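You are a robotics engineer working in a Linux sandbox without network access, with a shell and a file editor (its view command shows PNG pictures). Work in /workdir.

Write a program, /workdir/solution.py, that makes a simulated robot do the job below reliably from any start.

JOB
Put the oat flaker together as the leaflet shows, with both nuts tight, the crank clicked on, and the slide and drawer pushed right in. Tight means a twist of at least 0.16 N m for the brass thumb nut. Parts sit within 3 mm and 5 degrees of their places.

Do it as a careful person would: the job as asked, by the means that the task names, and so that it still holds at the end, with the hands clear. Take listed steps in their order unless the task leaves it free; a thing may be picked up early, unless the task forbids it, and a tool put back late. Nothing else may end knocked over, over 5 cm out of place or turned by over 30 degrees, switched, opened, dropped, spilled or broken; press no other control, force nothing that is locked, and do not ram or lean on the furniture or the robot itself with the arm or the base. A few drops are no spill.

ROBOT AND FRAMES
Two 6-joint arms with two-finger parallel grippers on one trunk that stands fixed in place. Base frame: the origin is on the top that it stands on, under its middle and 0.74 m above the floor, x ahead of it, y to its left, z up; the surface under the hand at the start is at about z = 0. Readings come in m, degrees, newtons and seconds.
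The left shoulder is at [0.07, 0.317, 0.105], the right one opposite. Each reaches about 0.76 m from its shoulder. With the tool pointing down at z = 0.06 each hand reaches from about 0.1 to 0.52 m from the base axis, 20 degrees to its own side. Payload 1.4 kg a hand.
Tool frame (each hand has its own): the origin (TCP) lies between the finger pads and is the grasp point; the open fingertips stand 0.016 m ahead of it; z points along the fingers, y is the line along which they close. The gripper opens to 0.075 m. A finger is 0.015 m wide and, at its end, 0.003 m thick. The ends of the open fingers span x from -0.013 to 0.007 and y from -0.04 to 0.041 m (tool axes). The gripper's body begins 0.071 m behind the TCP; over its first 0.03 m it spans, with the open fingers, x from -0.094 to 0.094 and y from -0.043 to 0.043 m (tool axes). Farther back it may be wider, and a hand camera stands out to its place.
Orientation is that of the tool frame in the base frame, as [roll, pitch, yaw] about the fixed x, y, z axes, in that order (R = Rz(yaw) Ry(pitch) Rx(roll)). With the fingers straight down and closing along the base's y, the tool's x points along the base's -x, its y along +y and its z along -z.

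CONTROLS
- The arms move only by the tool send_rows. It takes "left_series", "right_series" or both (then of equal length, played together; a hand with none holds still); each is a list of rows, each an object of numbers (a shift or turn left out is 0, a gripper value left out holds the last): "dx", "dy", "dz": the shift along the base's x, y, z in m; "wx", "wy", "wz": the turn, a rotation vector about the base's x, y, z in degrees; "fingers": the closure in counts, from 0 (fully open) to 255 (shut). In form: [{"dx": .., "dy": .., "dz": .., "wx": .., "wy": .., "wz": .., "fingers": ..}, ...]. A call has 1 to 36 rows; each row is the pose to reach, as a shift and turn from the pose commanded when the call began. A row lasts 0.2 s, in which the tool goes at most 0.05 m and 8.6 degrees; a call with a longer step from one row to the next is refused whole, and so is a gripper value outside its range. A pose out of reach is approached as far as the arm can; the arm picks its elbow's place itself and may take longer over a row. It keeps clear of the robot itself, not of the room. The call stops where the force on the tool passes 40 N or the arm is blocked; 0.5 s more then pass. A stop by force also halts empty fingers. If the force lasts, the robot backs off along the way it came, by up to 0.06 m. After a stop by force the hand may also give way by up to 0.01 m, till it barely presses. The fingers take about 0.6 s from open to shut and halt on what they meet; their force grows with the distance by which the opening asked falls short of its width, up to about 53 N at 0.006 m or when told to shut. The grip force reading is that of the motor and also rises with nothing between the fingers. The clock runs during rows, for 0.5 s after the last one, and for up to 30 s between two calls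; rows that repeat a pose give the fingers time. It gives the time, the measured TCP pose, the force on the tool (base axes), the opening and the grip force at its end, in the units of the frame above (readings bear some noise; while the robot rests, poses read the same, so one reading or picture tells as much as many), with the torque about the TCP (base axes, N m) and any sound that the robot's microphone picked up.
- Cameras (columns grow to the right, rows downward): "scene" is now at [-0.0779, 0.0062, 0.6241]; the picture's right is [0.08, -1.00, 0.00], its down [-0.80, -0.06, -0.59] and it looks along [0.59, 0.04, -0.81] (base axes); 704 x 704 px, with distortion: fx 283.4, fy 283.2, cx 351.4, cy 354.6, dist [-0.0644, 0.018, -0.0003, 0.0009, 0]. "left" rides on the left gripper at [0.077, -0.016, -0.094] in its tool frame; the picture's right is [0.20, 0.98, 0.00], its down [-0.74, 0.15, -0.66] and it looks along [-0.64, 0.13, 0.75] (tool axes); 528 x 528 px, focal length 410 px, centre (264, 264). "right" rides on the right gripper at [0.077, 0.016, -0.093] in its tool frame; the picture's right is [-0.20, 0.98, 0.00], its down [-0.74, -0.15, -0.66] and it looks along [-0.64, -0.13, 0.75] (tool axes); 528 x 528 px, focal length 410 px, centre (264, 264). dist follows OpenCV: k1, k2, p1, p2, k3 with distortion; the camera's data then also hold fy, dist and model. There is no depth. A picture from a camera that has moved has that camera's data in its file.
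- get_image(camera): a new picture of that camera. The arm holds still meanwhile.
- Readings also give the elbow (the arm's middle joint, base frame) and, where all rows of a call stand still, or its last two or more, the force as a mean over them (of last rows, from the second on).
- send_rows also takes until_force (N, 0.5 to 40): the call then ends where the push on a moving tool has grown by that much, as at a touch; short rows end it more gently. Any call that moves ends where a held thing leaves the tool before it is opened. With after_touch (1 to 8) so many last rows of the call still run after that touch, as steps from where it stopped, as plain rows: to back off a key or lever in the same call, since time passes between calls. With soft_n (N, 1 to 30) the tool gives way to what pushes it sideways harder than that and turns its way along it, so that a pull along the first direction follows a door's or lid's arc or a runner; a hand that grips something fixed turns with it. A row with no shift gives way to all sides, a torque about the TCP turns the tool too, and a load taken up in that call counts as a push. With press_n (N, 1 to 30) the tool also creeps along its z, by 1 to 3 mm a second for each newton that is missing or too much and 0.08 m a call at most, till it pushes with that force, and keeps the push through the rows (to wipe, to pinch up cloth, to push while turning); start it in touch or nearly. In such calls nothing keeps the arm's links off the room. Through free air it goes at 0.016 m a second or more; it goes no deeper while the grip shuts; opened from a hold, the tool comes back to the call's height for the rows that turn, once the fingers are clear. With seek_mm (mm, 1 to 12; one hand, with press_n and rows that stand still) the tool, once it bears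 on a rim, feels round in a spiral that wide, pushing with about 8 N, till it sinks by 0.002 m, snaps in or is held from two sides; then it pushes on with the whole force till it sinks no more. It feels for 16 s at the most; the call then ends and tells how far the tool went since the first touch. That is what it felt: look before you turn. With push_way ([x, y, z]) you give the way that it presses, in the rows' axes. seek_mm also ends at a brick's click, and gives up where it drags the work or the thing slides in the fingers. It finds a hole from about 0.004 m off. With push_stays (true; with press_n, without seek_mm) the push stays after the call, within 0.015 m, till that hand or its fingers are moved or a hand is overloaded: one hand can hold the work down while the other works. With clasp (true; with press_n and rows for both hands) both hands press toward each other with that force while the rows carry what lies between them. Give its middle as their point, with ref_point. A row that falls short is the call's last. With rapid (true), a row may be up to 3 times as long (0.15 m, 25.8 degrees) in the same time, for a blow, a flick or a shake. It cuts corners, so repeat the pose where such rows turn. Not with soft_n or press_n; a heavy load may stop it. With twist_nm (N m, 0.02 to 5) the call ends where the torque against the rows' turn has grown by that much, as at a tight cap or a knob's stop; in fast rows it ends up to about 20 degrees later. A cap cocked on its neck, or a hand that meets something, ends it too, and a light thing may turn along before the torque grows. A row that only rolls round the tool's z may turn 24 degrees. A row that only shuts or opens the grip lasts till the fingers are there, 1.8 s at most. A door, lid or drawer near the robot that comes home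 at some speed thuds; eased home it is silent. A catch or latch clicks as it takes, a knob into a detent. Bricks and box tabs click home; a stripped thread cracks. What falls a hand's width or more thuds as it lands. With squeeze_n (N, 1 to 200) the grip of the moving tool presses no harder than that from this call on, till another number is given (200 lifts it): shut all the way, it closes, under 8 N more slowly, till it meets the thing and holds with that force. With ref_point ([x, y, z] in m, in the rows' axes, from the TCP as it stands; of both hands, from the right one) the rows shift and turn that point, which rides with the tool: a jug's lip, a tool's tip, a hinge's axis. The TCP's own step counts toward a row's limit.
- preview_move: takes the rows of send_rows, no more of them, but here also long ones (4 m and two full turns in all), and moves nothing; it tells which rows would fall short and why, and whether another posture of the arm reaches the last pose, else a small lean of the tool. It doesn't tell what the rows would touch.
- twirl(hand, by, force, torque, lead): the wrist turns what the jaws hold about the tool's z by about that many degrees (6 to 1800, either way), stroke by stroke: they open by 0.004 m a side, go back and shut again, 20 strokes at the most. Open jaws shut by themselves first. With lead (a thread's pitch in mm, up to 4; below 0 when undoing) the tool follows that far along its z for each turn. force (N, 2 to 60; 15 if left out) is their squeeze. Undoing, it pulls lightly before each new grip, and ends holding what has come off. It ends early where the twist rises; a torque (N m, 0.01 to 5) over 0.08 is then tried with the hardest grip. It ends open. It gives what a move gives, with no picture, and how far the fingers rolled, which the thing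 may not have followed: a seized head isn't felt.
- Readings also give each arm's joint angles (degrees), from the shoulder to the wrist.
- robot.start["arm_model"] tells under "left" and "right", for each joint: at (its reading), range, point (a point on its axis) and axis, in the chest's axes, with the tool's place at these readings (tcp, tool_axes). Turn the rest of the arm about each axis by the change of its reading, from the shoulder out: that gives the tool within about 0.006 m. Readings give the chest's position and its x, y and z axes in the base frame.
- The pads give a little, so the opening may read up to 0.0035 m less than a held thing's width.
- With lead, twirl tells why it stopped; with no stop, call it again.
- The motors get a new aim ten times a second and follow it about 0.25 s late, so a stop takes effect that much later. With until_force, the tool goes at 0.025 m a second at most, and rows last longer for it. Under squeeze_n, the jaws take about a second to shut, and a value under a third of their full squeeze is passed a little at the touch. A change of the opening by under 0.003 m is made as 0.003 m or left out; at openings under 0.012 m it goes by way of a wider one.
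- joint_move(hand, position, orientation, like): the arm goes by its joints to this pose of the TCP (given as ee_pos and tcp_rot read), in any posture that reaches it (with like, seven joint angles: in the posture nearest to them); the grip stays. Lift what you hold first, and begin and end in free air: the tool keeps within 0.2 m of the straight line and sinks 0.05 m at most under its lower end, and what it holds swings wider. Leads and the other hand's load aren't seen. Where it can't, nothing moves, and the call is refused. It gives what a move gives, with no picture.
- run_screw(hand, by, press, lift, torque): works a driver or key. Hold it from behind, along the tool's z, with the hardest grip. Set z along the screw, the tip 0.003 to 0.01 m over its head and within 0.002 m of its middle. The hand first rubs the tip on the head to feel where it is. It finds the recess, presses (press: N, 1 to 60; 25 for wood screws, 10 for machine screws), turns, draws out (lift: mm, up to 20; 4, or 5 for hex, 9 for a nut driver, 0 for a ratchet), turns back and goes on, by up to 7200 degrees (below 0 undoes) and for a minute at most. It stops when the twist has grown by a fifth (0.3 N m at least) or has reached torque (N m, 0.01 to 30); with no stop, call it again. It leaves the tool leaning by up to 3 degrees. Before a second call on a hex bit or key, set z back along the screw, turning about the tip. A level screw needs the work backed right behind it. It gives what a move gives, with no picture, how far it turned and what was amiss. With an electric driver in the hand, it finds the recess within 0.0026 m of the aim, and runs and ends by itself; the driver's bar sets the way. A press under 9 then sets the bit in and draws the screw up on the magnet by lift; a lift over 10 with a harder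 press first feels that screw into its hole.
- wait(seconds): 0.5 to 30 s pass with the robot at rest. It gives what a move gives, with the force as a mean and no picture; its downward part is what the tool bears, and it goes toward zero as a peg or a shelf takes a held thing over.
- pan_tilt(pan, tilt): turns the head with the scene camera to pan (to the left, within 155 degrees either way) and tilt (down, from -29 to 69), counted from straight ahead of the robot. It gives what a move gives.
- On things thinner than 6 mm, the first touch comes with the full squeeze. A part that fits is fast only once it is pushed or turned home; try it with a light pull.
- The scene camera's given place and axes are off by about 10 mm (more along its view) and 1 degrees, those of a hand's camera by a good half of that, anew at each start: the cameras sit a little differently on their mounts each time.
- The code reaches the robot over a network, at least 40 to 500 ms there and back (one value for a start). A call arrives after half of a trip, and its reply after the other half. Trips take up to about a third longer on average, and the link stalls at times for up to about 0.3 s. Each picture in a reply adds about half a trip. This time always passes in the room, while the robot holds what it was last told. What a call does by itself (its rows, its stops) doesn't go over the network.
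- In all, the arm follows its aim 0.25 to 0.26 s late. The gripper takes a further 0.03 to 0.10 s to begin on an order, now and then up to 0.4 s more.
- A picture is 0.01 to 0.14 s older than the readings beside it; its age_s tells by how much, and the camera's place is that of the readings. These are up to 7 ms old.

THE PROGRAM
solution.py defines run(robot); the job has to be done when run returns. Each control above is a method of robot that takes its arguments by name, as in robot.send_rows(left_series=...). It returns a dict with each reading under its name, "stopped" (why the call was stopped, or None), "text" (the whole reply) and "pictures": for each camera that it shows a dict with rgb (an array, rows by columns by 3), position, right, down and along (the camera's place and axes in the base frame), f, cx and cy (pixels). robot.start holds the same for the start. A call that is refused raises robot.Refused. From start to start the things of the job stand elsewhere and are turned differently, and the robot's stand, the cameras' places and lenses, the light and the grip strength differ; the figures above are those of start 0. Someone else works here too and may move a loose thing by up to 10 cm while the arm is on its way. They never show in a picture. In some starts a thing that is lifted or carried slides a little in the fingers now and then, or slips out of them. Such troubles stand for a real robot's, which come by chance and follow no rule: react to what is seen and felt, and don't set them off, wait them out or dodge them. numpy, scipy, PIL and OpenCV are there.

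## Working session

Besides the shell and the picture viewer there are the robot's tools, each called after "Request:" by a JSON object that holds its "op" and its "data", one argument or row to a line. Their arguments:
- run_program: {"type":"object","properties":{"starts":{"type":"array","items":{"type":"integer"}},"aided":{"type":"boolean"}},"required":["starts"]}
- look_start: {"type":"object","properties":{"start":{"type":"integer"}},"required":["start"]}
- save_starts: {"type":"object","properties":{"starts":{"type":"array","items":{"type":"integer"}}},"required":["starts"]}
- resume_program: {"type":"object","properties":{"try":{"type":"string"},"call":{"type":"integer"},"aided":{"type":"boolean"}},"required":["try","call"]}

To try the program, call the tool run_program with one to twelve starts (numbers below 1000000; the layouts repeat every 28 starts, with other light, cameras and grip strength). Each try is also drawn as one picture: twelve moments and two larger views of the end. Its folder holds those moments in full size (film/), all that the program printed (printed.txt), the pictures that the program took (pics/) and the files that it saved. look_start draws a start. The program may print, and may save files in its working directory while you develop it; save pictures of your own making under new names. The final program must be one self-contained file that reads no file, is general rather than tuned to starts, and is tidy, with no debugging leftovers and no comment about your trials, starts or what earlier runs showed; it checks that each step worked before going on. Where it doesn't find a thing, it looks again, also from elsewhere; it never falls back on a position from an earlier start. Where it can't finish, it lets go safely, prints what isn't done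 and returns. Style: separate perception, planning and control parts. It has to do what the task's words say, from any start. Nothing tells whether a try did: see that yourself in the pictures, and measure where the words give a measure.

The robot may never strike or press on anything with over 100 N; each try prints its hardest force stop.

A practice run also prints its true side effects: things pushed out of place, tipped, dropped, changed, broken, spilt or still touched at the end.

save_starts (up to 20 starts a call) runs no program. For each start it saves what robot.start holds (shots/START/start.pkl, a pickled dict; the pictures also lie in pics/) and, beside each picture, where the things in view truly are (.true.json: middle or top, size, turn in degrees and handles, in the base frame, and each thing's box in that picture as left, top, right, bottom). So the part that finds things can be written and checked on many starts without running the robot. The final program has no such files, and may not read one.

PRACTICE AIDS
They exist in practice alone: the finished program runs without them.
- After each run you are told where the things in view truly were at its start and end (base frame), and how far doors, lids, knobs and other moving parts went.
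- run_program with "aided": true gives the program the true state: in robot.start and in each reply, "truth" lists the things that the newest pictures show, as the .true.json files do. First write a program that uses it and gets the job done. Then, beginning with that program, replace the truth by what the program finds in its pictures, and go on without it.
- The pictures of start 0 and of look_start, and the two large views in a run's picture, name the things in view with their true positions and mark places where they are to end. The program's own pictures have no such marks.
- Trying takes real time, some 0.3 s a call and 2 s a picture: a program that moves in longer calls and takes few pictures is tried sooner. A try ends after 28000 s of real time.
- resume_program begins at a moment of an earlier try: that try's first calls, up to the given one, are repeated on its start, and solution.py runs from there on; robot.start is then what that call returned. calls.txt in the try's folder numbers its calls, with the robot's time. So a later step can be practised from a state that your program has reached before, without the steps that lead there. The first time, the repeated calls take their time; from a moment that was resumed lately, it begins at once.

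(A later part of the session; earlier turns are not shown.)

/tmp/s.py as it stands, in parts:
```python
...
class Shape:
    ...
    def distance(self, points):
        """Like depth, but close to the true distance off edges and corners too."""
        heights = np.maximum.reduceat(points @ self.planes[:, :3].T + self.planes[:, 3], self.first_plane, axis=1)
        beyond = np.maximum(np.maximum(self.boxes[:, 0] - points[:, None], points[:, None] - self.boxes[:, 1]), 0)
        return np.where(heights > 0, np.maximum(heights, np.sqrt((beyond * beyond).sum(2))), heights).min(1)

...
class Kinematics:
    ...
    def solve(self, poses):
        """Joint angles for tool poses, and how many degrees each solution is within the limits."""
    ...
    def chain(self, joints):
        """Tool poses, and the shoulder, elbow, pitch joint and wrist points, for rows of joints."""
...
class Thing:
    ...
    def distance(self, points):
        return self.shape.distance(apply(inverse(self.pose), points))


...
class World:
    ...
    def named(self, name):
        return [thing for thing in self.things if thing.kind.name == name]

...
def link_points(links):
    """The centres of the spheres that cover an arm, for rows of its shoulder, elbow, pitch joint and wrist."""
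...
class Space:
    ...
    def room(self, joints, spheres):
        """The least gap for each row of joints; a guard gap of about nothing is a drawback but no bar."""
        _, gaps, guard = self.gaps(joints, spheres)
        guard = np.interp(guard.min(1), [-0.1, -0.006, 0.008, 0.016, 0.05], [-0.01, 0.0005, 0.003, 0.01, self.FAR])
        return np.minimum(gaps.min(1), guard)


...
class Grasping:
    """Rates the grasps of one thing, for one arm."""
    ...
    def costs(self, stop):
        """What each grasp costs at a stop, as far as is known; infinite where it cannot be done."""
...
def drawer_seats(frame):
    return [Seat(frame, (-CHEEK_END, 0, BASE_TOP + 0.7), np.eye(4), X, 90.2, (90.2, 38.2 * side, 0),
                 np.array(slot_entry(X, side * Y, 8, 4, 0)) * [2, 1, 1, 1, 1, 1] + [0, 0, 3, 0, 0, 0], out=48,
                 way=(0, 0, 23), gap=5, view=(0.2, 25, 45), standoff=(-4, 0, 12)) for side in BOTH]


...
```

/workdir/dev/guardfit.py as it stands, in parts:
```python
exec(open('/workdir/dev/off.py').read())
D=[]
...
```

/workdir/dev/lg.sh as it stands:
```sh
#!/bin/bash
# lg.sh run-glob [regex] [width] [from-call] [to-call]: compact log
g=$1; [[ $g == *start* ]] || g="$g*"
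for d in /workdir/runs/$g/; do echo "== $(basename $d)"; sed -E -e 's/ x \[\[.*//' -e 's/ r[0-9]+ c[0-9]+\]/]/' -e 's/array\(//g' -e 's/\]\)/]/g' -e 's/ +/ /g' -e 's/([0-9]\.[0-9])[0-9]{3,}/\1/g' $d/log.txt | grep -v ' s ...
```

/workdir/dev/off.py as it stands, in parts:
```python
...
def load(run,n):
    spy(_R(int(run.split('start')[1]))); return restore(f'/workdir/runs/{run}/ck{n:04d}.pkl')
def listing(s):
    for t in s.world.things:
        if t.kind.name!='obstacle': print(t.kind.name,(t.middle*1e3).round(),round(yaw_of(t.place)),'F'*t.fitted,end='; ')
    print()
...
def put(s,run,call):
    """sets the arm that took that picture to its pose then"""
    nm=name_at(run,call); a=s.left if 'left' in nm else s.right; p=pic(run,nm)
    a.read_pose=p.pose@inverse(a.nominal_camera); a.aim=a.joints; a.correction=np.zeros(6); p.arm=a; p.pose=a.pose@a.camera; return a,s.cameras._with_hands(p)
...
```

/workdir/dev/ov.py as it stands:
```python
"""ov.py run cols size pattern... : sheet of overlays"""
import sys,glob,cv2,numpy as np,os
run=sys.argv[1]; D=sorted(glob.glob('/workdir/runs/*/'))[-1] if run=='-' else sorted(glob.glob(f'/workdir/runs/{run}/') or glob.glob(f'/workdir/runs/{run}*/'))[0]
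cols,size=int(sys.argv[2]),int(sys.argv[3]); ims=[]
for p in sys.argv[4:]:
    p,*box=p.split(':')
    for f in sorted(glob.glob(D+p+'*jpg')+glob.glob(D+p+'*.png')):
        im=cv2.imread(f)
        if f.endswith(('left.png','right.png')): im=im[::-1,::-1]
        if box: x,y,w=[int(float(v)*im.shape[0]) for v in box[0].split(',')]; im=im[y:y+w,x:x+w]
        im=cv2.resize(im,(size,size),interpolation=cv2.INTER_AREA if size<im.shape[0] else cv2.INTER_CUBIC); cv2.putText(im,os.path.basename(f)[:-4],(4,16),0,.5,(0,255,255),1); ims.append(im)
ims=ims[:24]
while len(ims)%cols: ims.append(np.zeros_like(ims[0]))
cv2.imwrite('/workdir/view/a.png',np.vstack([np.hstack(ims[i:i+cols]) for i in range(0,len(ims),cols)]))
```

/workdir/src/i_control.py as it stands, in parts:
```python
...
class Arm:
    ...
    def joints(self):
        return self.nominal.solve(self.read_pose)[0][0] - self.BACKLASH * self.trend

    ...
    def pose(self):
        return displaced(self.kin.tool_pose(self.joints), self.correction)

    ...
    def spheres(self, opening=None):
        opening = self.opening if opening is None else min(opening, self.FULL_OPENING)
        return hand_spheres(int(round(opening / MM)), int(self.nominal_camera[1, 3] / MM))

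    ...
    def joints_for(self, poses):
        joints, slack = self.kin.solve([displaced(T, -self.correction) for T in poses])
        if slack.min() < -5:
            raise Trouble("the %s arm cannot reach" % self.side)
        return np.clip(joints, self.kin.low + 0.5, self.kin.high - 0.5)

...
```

```bash
cd /workdir; N=30 dev/lg.sh 062_start102 '.' 200 950 1000; N=30 dev/lg.sh 062_start103 '.' 200 858 880; ls runs/062_start102 | grep ck | tr '\n' ' '; ls runs/062_start103 | grep ck| tr '\n' ' '; sed -n 1,200p dev/harness.py | head -90
```

```text
== 062_start102
[950 1644s] fit locate drawer drawer 0.79/576
[950 1644s] moves drawer [ 339.1 -588.01 28.24] [('right', 95, [ 0.02, 0.87, -0.5 ], [ 248.27, -107.35])]
[954 1649s] fit before grasp drawer 0.63/264
[956 1652s] closed 11.5 11.5 [-1.28 -0.16 -0.61 0.14 -0.03 0.05] [-0.2 -0.6 1.2]
[958 1654s] fit sight drawer 0.75/160
[966 1669s] fit sight drawer 0.75/406 frame 0.72/453
[969 1671s] fit sight drawer 0.76/443 frame 0.72/473
[969 1671s] hover [-1.16 -0.92 -1.45 -0.54 0.53 0.6 ] [-0. 0. 0.]
[970 1675s] entered 0 short 1.1 [-1.38 -0.73 -0.13 -0.1 0.02 -0.5 ] [-3.2 -0.2 -1.2]
[971 1677s] ODD send_rows {'the right forearm leant on something, up to 8 N': ''}
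[972 1679s] TROUBLE drawer an arm was stopped: the right forearm leant on something, up to 8 N
[984 1707s] fit locate drawer drawer 0.78/331
[984 1707s] moves drawer [ 281.97 -499.75 43.2 ] [('right', 94, [ 0.61, 0.61, -0.5 ], [ 298.75, -378.75]), ('right', 69, [-0.01, -0.34, -0.94], [ 248.27, -107.35])]
[988 1713s] fit before grasp drawer 0.79/197
[990 1717s] closed 11.5 11.5 [ 0.2 -1.42 -1.11 0.04 0.08 0.11] [-1.3 0.5 0.9]
[992 1718s] fit sight drawer 0.70/163
[994 1721s] call send_rows {} stopped: stopped in row 11 (right hand): the held thing left the tool; the commanded pose is now the measured one | stopped in row 11 (right hand): the held thing left th
[994 1721s] TROUBLE drawer an arm was stopped: stopped in row 11 (right hand): the held thing left the tool; the commanded pose is now the measured one
== 062_start103
[858 1326s] fit inspect hopper 0.71/917 frame 0.75/235
[858 1326s] error hopper [ 1.29 -0.25 0.15 0.22 0.01 0.16]
[858 1326s] CHECKPOINT hopper
[865 1338s] fit locate slide slide 0.83/388
[865 1338s] moves slide [ 251.07 -278.49 8.59] [('left', 6, [ 0.64, 0. , -0.77], [269.38, -0.07])]
[872 1355s] fit before grasp slide 0.76/226
[873 1357s] ODD send_rows {'the left forearm leant on something, up to 4 N': ''}
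[874 1358s] TROUBLE slide the hand cannot get at the slide
ck0064.pkl ck0130.pkl ck0175.pkl ck0248.pkl ck0293.pkl ck0328.pkl ck0355.pkl ck0384.pkl ck0411.pkl ck0443.pkl ck0468.pkl ck0590.pkl ck0703.pkl ck0798.pkl ck0852.pkl ck0946.pkl ck1048.pkl ck1085.pkl o0360_locate_full_guard_block.jpg ck0064.pkl ck0087.pkl ck0114.pkl ck0144.pkl ck0231.pkl ck0264.pkl ck0294.pkl ck0341.pkl ck0367.pkl ck0391.pkl ck0452.pkl ck0550.pkl ck0691.pkl ck0805.pkl ck0858.pkl ck0944.pkl ck0993.pkl ck1026.pkl o0299_locate_full_guard_block.jpg """development only: loads src, logs, checkpoints, overlays"""
import os
os.environ['OMP_NUM_THREADS']=os.environ['OPENBLAS_NUM_THREADS']='1'
import glob, pickle, time, sys, json, traceback, io
for _f in sorted(glob.glob('/workdir/src/*.py')): exec(compile(open(_f).read(),_f,'exec'))
cv2.setNumThreads(1)
np.set_printoptions(precision=2,suppress=True,linewidth=170)
_log=open('log.txt','a',buffering=1); T0=time.time(); U=np.array([1e3,1e3,1e3,1,1,1])
class Spy:
    def __init__(s,robot,n=0): s._r=robot; s.start=robot.start; s.n=n; s.Refused=robot.Refused; s.t=0; s.last_truth=[]; s.keep(robot.start)
    def keep(s,r):
        s.t=r.get('t',s.t)
        if r.get('truth'): s.last_truth=r['truth']
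    def __getattr__(s,name):
        f=getattr(s._r,name)
        def g(**k):
            r=f(**k); s.n+=1; s.keep(r); s.last=r
            extra={a:b for a,b in k.items() if 'series' not in a and a!='camera'}
            if name=='preview_move': return r
            if r.get('stopped') or 'out of reach' in r.get('text','') or 'sound' in r.get('text','').lower() or VERBOSE and extra: log('  call',name,extra,'stopped:',r.get('stopped'),'|',' / '.join(l for l in r['text'].split('\n') if not l.startswith(('left_','right_','chest','head','t:','truth','left joints','right joints')))[:500])
            odd={a:b for a,b in r.items() if not a.startswith(('left_','right_','chest','head pan','truth','left joints','right joints')) and a not in ('t','text','pictures','stopped','taken','stops so far') and not a.startswith('stopped in') and 'out of reach' not in a}
            for a in [a for a in odd if a.startswith('hardest')]:
                if s.__dict__.get('hard')==odd[a]: del odd[a]
                else: s.hard=odd[a]
            if odd and name!='preview_move': log('  ODD',name,str(odd)[:300])
            return r
        return g
SPY=None; VERBOSE=False
def log(*a):
    print('[%d %.0fs r%.0f c%.0f]'%(SPY.n,SPY.t,time.time()-T0,time.process_time()) if SPY else '',*a,file=_log)
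def overlay(items,size=None,gamma=0.75):
    pic=items[0][0]; pts=[pic.project(apply(T,sh.points[visible_edges(pic,sh,T,o)])) for _,sh,T,o in items]
    k=1.5; box=np.array([0,0,pic.size])
    if size and len(pts[0]):
        lo,hi=pts[0].min(0),pts[0].max(0); w=max((hi-lo).max()*1.5+30,160); box=np.array([*((lo+hi)/2-w/2),w]); k=size/w
    n=size or int(box[2]*k); M=np.array([[k,0,-box[0]*k],[0,k,-box[1]*k]])
    im=(255*(np.clip(cv2.warpAffine(pic.rgb,M,(n,n),flags=cv2.INTER_CUBIC),0,255)/255)**gamma).astype(np.uint8)
    for P,c in zip(pts,[(0,255,0),(0,255,255),(255,255,0),(255,0,255)]*9):
        for p in (P-box[:2])*k: cv2.circle(im,(int(p[0]*8),int(p[1]*8)),6,c,-1,cv2.LINE_AA,3)
    return im[::-1,::-1].copy() if pic.size==528 else im
def show(adj,name,size=None):
    items=adj.fit.items
    for i,pic in enumerate(dict.fromkeys(it[0] for it in items)):
        cv2.imwrite('o%04d_%s%s.jpg'%(SPY.n,name.replace(' ','_'),'_b'*i),overlay([it for it in items if it[0] is pic],size)[...,::-1])
    log('  fit',name,' '.join('%s %.2f/%d'%(t.kind.name,adj.support[t],adj.count[t]) for t in adj.things),'x',(adj.fit.x.reshape(-1,6)*U).round(1).tolist())
class _P(pickle.Pickler):
    def persistent_id(s,o):
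        if isinstance(o,Spy): return ('robot',)
        if isinstance(o,Kind) and KINDS.get(o.name) is o: return ('kind',o.name)
        if isinstance(o,Shape):
            for k in KINDS.values():
                if k.shape is o: return ('shape',k.name)
        if isinstance(o,type(log)) and globals().get(o.__name__) is o: return ('class',o.__name__)
        if isinstance(o,type) and globals().get(o.__name__) is o and o.__module__ not in sys.builtin_module_names and o.__name__ in OWN: return ('class',o.__name__)
class _U(pickle.Unpickler):
    def persistent_load(s,p): return {'robot':lambda:SPY,'kind':lambda:KINDS[p[1]],'shape':lambda:KINDS[p[1]].shape,'class':lambda:globals()[p[1]]}[p[0]]()
import re
OWN={'DevJob'}|{m for _f in glob.glob('/workdir/src/*.py') for m in re.findall(r'^class (\w+)',open(_f).read(),re.M)}
def checkpoint(job,name=''):
    with open('ck%04d.pkl'%SPY.n,'wb') as f: _P(f).dump(job)
    log('CHECKPOINT',name)
def restore(path,cls=None):
    SPY.n=int(path[-8:-4]); job=_U(open(path,'rb')).load()
    if cls: job.__class__=cls
    job.__dict__.setdefault('random',np.random.default_rng(0))
    for a in job.arms: a.__dict__.setdefault('refused',[]); a.__dict__.setdefault('trail',a.aim[None]); a.__dict__.setdefault('trend',a.heading.copy())
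    return job
def keep(pic,name):
    if pic is not None: cv2.imwrite('o%04d_%s.jpg'%(SPY.n,name),(255*(pic.rgb[::-1,::-1,::-1]/255)**.7).astype(np.uint8),[1,97])
def start_number(): return int(re.findall(r'start(\d+)',os.getcwd())[0])
def spy(robot):
    global SPY; SPY=Spy(robot); return SPY
NAMES={'bronze bush':'bush','long roller':'long roller','short roller':'short roller','clear guard':'guard','bearing clamp':'clamp','oat hopper':'hopper','feed slide':'slide','hopper lid':'lid','flake drawer':'drawer','brass thumb nut':'nut','flaker crank':'crank'}
def truth_in_frame(job,name):
    F=inverse(job.world.frame.place)
    return [((apply(F,t['centre'])*1e3).round(1).tolist(),round(t['yaw']),t['tilt']) for t in getattr(SPY,'last_truth',[]) if NAMES.get(t['name'])==name]
class DevJob(Job):
    until=None
    def survey(s):
        if s.world.frame is None:
            Job.survey(s); log('frame',s.world.frame.place[:2,3]*1e3,yaw_of(s.world.frame.place)); checkpoint(s,'calibrated')
    def persist(s,step):
        if step.done: return
        if step.title==s.until: raise KeyboardInterrupt('stop')
        Job.persist(s,step); checkpoint(s,step.title)
def go(s):
    try: s.run()
    except (Exception,KeyboardInterrupt): log(traceback.format_exc())
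def ck(run,title):
    d='/workdir/runs/%s_start%d'%(run,start_number())
```

```bash
cd /workdir; cat > /tmp/t.py <<'E'
exec(open('/workdir/dev/off.py').read())
for run,ckn,call,who in (('062_start102',946,969,'right'),('062_start103',858,872,'left')):
    s=load(run,ckn); listing(s); a,p=put(s,run,call); print(a.side,a.joints.round(),(a.pose[:3,3]*1e3).round(),a.pose[:3,2])
    T=a.pose; way=np.array([1,0,0.]) if who=='right' else -Z
    rows=a.joints_for([pose(way*d)@T for d in (0,.01,.02,.03,.04,.05,.06)[:7 if who=='right' else 4]])
    links=a.kin.chain(rows)[1]; P=link_points(links)
    for p in P:
        out=[]
        for t in s.world.things:
            g=t.distance(p[2:])-LINK_RADII[2:]; out.append((round(g.min()*1e3),t.kind.name,int(g.argmin()+2)))
        g=p[2:,2]-LINK_RADII[2:]; out.append((round(g.min()*1e3),'table',int(g.argmin()+2))); print(sorted(out)[:3])
E
python3 /tmp/t.py; grep -n "^97[012] \|^87[23] " runs/062_start10[23]/calls.txt | cut -c1-200; python3 dev/ov.py 062_start102 3 500 o0966 o0969 o0984
```

```text
frame [ 338. -109.   79.] -1 ; nut [347. -58. 156.] -1 F; nut [ 345. -161.  156.] 14 F; drawer [ 343. -586.   28.] -117 ; lid [ 523. -439.   19.] 63 ; bush [ 361. -161.  119.] -1 F; hopper [ 346. -109.  189.] -1 F; bush [ 329. -161.  119.] -1 F; clamp [ 345. -161.  135.] 179 F; leaflet [663. 179. 132.] -1 ; clamp [347. -58. 135.] -1 F; bowl [ 659. -656.   37.] 3 ; bush [363. -59. 119.] -1 F; bush [332. -58. 119.] -1 F; roller rest [486. 128.  12.] -7 ; long roller [ 331. -115.  118.] -1 F; short roller [ 362. -110.  118.] -1 F; guard block [257. 145.   9.] 168 ; guard [ 384. -111.  109.] 179 F; guard [ 308. -109.  109.] 179 F; crank [ 328. -227.   80.] -1 F; slide [ 335. -109.  168.] -1 F; 
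left [-56.  -8. 130.  18.  91.  -1.] [240.   4.  76.] [ 0.32 -0.57 -0.76]
[(58, 'hopper', 14), (126, 'obstacle', 10), (126, 'slide', 14)]
[(53, 'hopper', 14), (123, 'nut', 14), (123, 'slide', 14)]
[(48, 'hopper', 14), (117, 'nut', 14), (119, 'clamp', 13)]
[(46, 'hopper', 14), (112, 'nut', 14), (114, 'clamp', 13)]
[(44, 'hopper', 14), (107, 'nut', 14), (110, 'clamp', 13)]
[(44, 'hopper', 14), (103, 'nut', 14), (107, 'clamp', 13)]
[(45, 'hopper', 14), (100, 'nut', 13), (105, 'clamp', 13)]
frame [342.   0.  79.] 0 ; drawer [ 250. -496.   28.] 175 ; slide [ 249. -286.    9.] -111 ; nut [350.  52. 155.] 30 F; lid [ 554. -283.   19.] 85 ; hopper [351.  -0. 189.] 0 F; bush [366. -51. 119.] 0 F; nut [350. -51. 155.] 120 F; bush [335.  52. 119.] 0 F; bush [366.  52. 119.] 180 F; leaflet [673. 299. 132.] -1 ; clamp [350.  52. 135.] 0 F; bowl [ 674. -545.   37.] 1 ; bush [334. -51. 119.] 0 F; roller rest [434. 276.  12.] 0 ; long roller [335.  -6. 117.] 0 F; short roller [366.   0. 117.] 180 F; guard block [283. 361.   9.] 1 ; guard [312.   0. 109.] 180 F; guard [388.   0. 109.] 180 F; clamp [350. -51. 135.] 180 F; crank [ 335. -117.   80.] 0 F; 
left [-62.  53.  50.  47. 121.  40.] [ 270. -231.   47.] [-0.22 -0.6  -0.77]
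[(10, 'hopper', 9), (61, 'crank', 12), (72, 'long roller', 12)]
[(6, 'hopper', 9), (54, 'crank', 12), (65, 'long roller', 12)]
[(3, 'hopper', 9), (47, 'crank', 12), (58, 'long roller', 12)]
[(2, 'hopper', 9), (42, 'crank', 12), (53, 'long roller', 12)]
runs/062_start102/calls.txt:872:872 1527.4 s send_rows
runs/062_start102/calls.txt:873:873 1528.2 s joint_move
runs/062_start102/calls.txt:970:970 1675.4 s send_rows
runs/062_start102/calls.txt:971:971 1677.0 s send_rows
runs/062_start102/calls.txt:972:972 1679.0 s send_rows
runs/062_start103/calls.txt:872:872 1355.3 s get_image
runs/062_start103/calls.txt:873:873 1357.1 s send_rows
runs/062_start103/calls.txt:970:970 1505.2 s send_rows
runs/062_start103/calls.txt:971:971 1507.0 s send_rows
runs/062_start103/calls.txt:972:972 1507.7 s send_rows
```

```bash
cd /workdir; sed -i "s/('062_start102',946,969,'right'),('062_start103',858,872,'left')/('062_start102',946,968,'right'),/; s/listing(s); //" /tmp/t.py; python3 /tmp/t.py; cat src/h_seats.py
```

```text
right [ 37. -41. 160.   9.  48. -26.] [192. -92.  70.] [ 0.12  0.85 -0.5 ]
[(39, 'hopper', 14), (83, 'slide', 14), (98, 'frame', 13)]
[(27, 'hopper', 14), (75, 'slide', 14), (89, 'frame', 13)]
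[(16, 'hopper', 14), (69, 'slide', 14), (82, 'frame', 13)]
[(6, 'hopper', 14), (63, 'slide', 14), (75, 'clamp', 13)]
[(-3, 'hopper', 14), (59, 'slide', 14), (67, 'clamp', 13)]
[(-11, 'hopper', 14), (55, 'slide', 13), (60, 'clamp', 13)]
[(-16, 'hopper', 14), (51, 'slide', 13), (53, 'clamp', 13)]
# =====================================================================================
# Planning: the places of the parts in the flaker, and the ways into them
# =====================================================================================

AXLE_HEIGHT, CLAMP_TOP, GUARD_TOP = SLOT_FLOOR + 9.6, CHEEK_TOP + 17, GROOVE_FLOOR + 60
THREAD_LENGTH, THREAD_PITCH = 6.5, 1.0


class Seat(Stop):
    """The place of a part, given in millimetres in the axes of the base that takes it, and the way into it.

    The part goes in by the depth along inward.  The entry lists shifts, and turns about its leading edge,
    from the pose in which that edge is at the mouth: the first, which is reached from the standoff, hovers
    over it, and the last is well in.  A part that stays behind that by more than the lag has caught on the
    rim.  The hand lets go where the part is still out by so much.  The view gives the distance, elevation
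    and azimuth from which a seat is best seen; if there is one, the free hand looks on from there.  A part
    that is seen to be within the slack of its place sits in it.
    """

    def __init__(self, base, origin, alike, inward, depth, edge, entry, out=0, way=(0, 0, 30), gap=3, push=0.0, view=None,
                 slack=2.4, standoff=None, lag=None):
        self.base, self.axes, self.edge = base, base.place[:3, :3], apply(base.place, np.add(origin, edge) * MM)
        self.inward, self.depth, self.entry = self.axes @ inward, depth * MM, np.array(entry, float)
        self.home, self.push, self.view = base.place @ pose(np.array(origin) * MM) @ alike, push, view
        self.play, self.slack, self.mouth = max(1.4 * out, 2 * push) * MM, slack * MM, self.edge - self.depth * self.inward
        self.lag = lag * MM if lag else 0.4 * (self.depth - self.out(self.at(self.entry[-1])))
        standoff = self.axes @ (-12 * inward if standoff is None else standoff) * MM
        route = [pose(standoff) @ self.at(self.entry[0]), self.at(self.entry[2]), self.at(self.entry[-1])]
        super().__init__(self.out_by(out * MM), self.axes @ way * MM, gap * MM, route, self.mouth)

    def out_by(self, length):
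        return pose(-length * self.inward) @ self.home

    def at(self, row):
        moved = self.mouth + self.axes @ row[:3] * MM
        return pose(moved) @ turn(self.axes @ row[3:], 1.0) @ pose(-self.edge) @ self.home

    def out(self, place):
        """How far the leading edge of a part in this pose still has to go."""
        return (self.edge - apply(place @ inverse(self.home), self.edge)) @ self.inward

    def distance(self, thing):
        return norm(thing.middle - apply(self.home, thing.shape.middle))

    def resting(self, _place):
        """The pose at home that is nearest to the given one."""
        return self.home

    def guesses(self, believed):
        """Poses in which a part may have come to rest that was let go in the given one."""
        outs = sorted(np.arange(0, self.depth + 0.002, 0.004), key=lambda out: abs(out - self.out(believed)))
        return [believed] + [self.out_by(out) for out in outs[:8]]

    def holds(self, thing, out=0.0):
        """Whether a part sits as it should, if need be short of home by up to the given length."""
        place = pose(-np.clip(self.out(thing.place), 0, out) * self.inward) @ self.resting(thing.place)
        off = norm(thing.middle - apply(place, thing.shape.middle))
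        return off < self.slack + 0.05 * out and norm(difference(place, thing.place)[3:]) < 4 + 40 * out


class Axle(Seat):
    """The crank's seat, in which it is free to swing."""

    def admits(self, tools):
        """Only a hand that is behind the hub can push hard enough."""
        return (tools[:, :3, 2] @ self.inward > 0.7) & (np.linalg.norm(tools[:, :3, 3] - self.edge, axis=1) < 0.04)

    def swung(self, angle):
        return pose(self.edge) @ pose(rotation=self.axes) @ turn(Y, angle)

    def swing(self, place):
        return np.degrees(np.arctan2(*(self.axes.T @ place[:3, 2])[[0, 2]]))

    def resting(self, place):
        return self.swung(self.swing(place))

    def guesses(self, believed):
        return [self.swung(angle) for angle in sorted(range(-48, 49, 6), key=abs)] + [believed]


def slot_entry(inward, side, tilt, offset, weave):
    """Dips one edge into a slot, sweeps it to the wall on that side, weaves along it and sets the part straight."""
    rows = [(-offset, -4, 0, 1), (-offset, 0, 0, 1), (-offset, 2.6, 0, 1), (-offset / 2, 2.8, 0, 1), (0.5, 3, 0, 1),
            (3.5, 3.2, 0, 1), (4, 3.4, 0.6, 1), (4, 3.6, 1, 1), (4, 3.8, 0, 1), (4, 4, -1, 0.9), (4, 5, 0, 0.7),
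            (4, 6.5, 0.4, 0.5), (3, 8.5, -0.3, 0.3), (2, 10.5, 0, 0.15)]
    across = np.cross(side, inward)
    return [np.r_[side * sweep + inward * into + across * weave * off, across * tilt * part]
            for sweep, into, off, part in rows]


def corner_entry(inward, sides, tilts, offsets, deep, scales):
    """Dips one corner in, sweeps it into the corner of the hole, and takes out the second tilt, then the first.

    The third tilt, about the way in, keeps the far corner off the wall till it has dipped in as well.
    """
    rows = np.array([(0, 0, -4, 1, 1, 1), (0, 0, 0, 1, 1, 1), (0, 0, 2.5, 1, 1, 1), (0, 0, 3, 1, 1, 1),
                     (3, 3, 3.3, 1, 1, 1), (4, 4, 3.6, 1, 0.65, 0.85), (4, 4, 3.8, 1, 0.3, 0.7), (4, 3, 4, 1, -0.1, 0.5),
                     (4, 2, 4.5, 0.8, -0.2, 0), (4, 0, 5.5, 0.6, 0, 0), (3, -1, 7, 0.4, 0, 0), (2, 1, 9, 0.2, 0, 0),
                     (1, 0, 12, 0.05, 0, 0), (0, 0, 15, 0, 0, 0)])
    shifts = np.minimum(rows[:, :3] * scales, [np.inf, np.inf, deep])
    shifts[:3, :2] -= offsets
    axes = np.vstack([np.cross(sides, inward), np.cross(sides[1], sides[0])])
    return np.c_[shifts @ np.vstack([sides, inward]), rows[:, 3:] * tilts @ axes]


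def peg_entry(inward, side, tilt, deep):
    """Hooks the low rim of a hole over a peg, draws it against the peg from that side and sets the part straight."""
    rows = [(1.5, -4, 1), (1.5, -1, 1), (1.5, 1, 1), (1, 2.2, 1), (-1.5, 2.6, 1), (-4, 3, 1), (-5, 3.5, 0.8),
            (-4, 4.5, 0.5), (-2, 0.7 * deep, 0.25), (0, deep, 0)]
    return [np.r_[side * sweep + inward * into, np.cross(side, inward) * tilt * part] for sweep, into, part in rows]


def straight_entry(inward, deep):
    return [np.r_[inward * into, 0, 0, 0] for into in (-4, 0, deep / 3, 2 * deep / 3, deep)]


def bush_seats(frame, end, side):
    return [Seat(frame, (end * SLOT_X, side * STUD_Y, SLOT_FLOOR), alike, -Z, CHEEK_TOP - SLOT_FLOOR, 8 * end * X,
                 slot_entry(-Z, end * X, 18, 4.5, 5)) for alike in HALF_TURNS]


def roller_seats(frame, end, name):
    return [Seat(frame, (end * SLOT_X, 0, AXLE_HEIGHT), alike, -Z, CHEEK_TOP - AXLE_HEIGHT + 14, (0, 34, -15),
                 slot_entry(-Z, Y, 5, 2.5, 0) + straight_entry(-Z, 24)[-2:], gap=2, slack=5.5)
            for alike in KINDS[name].alike]


def guard_seats(frame, end):
    return [Seat(frame, (end * GROOVE_X, 0, GROOVE_FLOOR), alike, -Z, CHEEK_TOP - GROOVE_FLOOR, (-1.9, 43.5 * side, 0),
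                 corner_entry(-Z, (-X, side * Y), (24, 6, 2.2), (3.3, 1.8), 15, (1, 1, 1.35)), gap=2, slack=4)
            for alike in HALF_TURNS for side in BOTH]


def block_seats(block):
    """The places of the guards in the block that they come in."""
    return [Seat(block, T[:3, 3] / MM, alike, -Z, 12.7, (-1.9 * side, 0, 0), slot_entry(-Z, -side * X, 20, 1.9, 0), gap=2)
            for _, T in STANDS["full guard block"][1:] for alike in HALF_TURNS for side in BOTH]


def clamp_seats(frame, side):
    return [Seat(frame, (0, side * STUD_Y, CHEEK_TOP), alike, -Z, STUD_TOP - CHEEK_TOP, (0, 0, 0), peg_entry(-Z, -X, 12, 9))
            for alike in HALF_TURNS]


def nut_seats(frame, side):
    return [Seat(frame, (0, side * STUD_Y, CLAMP_TOP), alike, -Z, STUD_TOP - CLAMP_TOP, (0, 0, 0), straight_entry(-Z, 7),
                 out=THREAD_LENGTH, gap=4) for alike in KINDS["nut"].alike]


def crank_seats(frame):
    return [Axle(frame, (-SLOT_X, -80, AXLE_HEIGHT), np.eye(4), Y, 12, (0, 0, 0), peg_entry(Y, Z, 10, 9), way=(0, -22, 12),
                 gap=4, push=2.0, slack=4.5)]


def hopper_seats(frame):
    return [Seat(frame, (0, 0, GUARD_TOP), np.eye(4), -Z, 31, (0, 0, -6), straight_entry(-Z, 33), way=(0, 0, 22), gap=5,
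                 view=(0.2, 15, 45), lag=6.5)]


def slide_seats(hopper):
    return [Seat(hopper, (-HOPPER_FRONT, 0, MOUTH[0] + 0.4), np.eye(4), X, 78.2, (78.2, 25.5 * side, 0),
                 corner_entry(X, (-Z, side * Y), (12, 6, 0), (1.5, 1.8), 7, (0.8, 0.6, 1)), out=40, way=(-15, 0, 20),
                 view=(0.17, 20, 50)) for side in BOTH]


def drawer_seats(frame):
    return [Seat(frame, (-CHEEK_END, 0, BASE_TOP + 0.7), np.eye(4), X, 90.2, (90.2, 38.2 * side, 0),
                 np.array(slot_entry(X, side * Y, 8, 4, 0)) * [2, 1, 1, 1, 1, 1] + [0, 0, 3, 0, 0, 0], out=48,
                 way=(0, 0, 23), gap=5, view=(0.2, 25, 45), standoff=(-4, 0, 12)) for side in BOTH]


def lid_seats(hopper):
    return [Seat(hopper, (0, 0, HOPPER_TOP), alike, -Z, 6, (-53.2, 53.2 * side, -6),
                 corner_entry(-Z, (-X, side * Y), (4, 3, 0), (2, 2), 8, (0.5, 0.5, 1)), way=(-15, 0, 15),
                 view=(0.22, 5, 45))
            for alike in KINDS["lid"].alike for side in BOTH]
```

View /workdir/view/a.png

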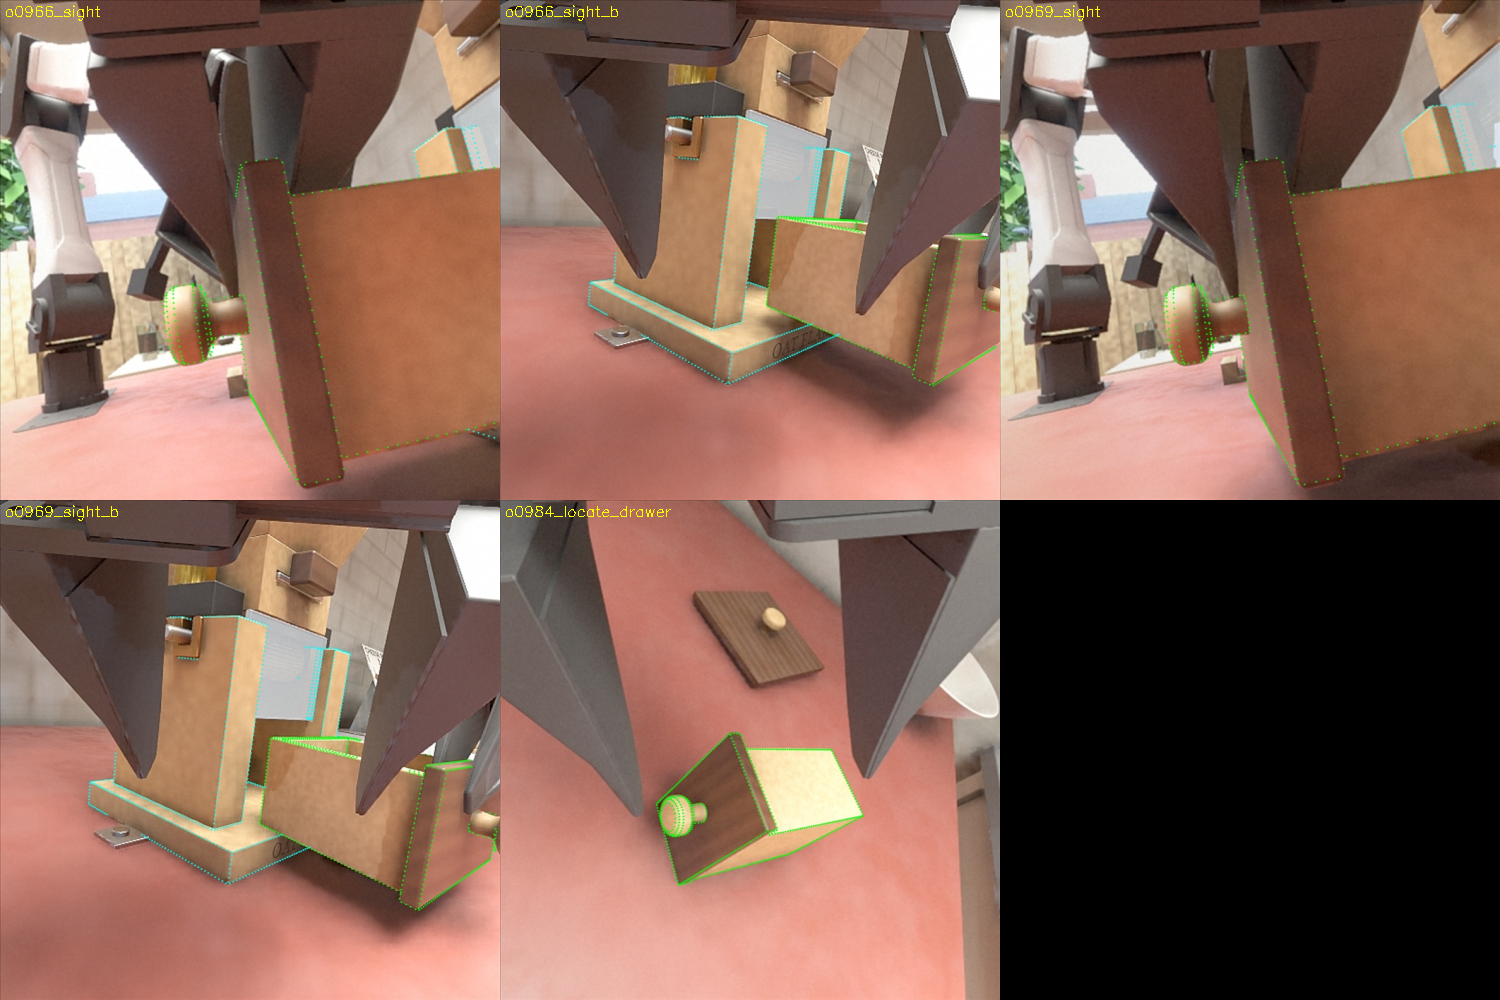

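```bash
cd /workdir; cat > /tmp/t.py <<'E'
exec(open('/workdir/dev/off.py').read())
s=load('062_start102',946); w=s.world; th=w.named('drawer')[0]; a=s.right; g=Grasping(w,a,th)
for seat in drawer_seats(w.frame):
    tool=seat.place@th.kind.grasps[95]; q=a.kin.solve([tool])[0]; print(q.round(),(tool[:3,3]*1e3).round(),tool[:3,2],g.space.room(q,a.spheres(.02))*1e3, g.costs(seat)[95])
    P=link_points(a.kin.chain(q)[1])[0]; print((w.named('hopper')[0].distance(P)-LINK_RADII)*1e3)
a,p=put(s,'062_start102',968); print(a.joints.round(),(a.pose[:3,3]*1e3).round(),a.pose[:3,2],a.pose[:3,0],tool[:3,0])
E
python3 /tmp/t.py; grep -n "^\[9[5-7][0-9] " runs/062_start102/log.txt | grep "fit sight\|entered\|sunk" | cut -c1-250
```

```text
[[ 19. -21. 147.  22.  31. -54.]] [ 246. -118.   71.] [ 0.02  0.87 -0.5 ] [4.23] 4.471121740932849
[223.49 248.12 274.79 296.78 276.09 246.1  214.38 175.22 136.98  98.26  64.91  31.12  41.89  20.21  13.68]
[[ 19. -21. 147.  22.  31. -54.]] [ 246. -118.   71.] [ 0.02  0.87 -0.5 ] [4.23] 10.47112174093285
[223.49 248.12 274.79 296.78 276.09 246.1  214.38 175.22 136.98  98.26  64.91  31.12  41.89  20.21  13.68]
[ 37. -41. 160.   9.  48. -26.] [192. -92.  70.] [ 0.12  0.85 -0.5 ] [-0.08 -0.5  -0.86] [-0.01 -0.5  -0.87]
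390:[958 1654s r1805 c125]   fit sight drawer 0.75/160 x [[-0.0, -0.0, 0.0, 0.0, 0.0, 0.0], [5.5, 0.4, -13.6, 0.7, -0.1, 0.2]]
391:[966 1669s r1824 c128]   fit sight drawer 0.75/406 frame 0.72/453 x [[-0.5, 0.1, -0.4, 0.0, 0.0, -0.0], [-0.9, -0.1, -1.2, -0.2, 0.1, -0.2], [0.0, 0.0, 0.2, -0.1, 0.0, 0.0]]
392:[969 1671s r1828 c129]   fit sight drawer 0.76/443 frame 0.72/473 x [[-0.5, 0.1, -0.1, 0.1, 0.1, -0.1], [-0.4, -1.3, -1.4, -0.4, -0.0, 0.3], [-0.0, -0.0, 0.3, -0.2, 0.1, 0.1]]
394:[970 1675s r1833 c129] entered 0 short 1.1 [-1.38 -0.73 -0.13 -0.1   0.02 -0.5 ] [-3.2 -0.2 -1.2]
```

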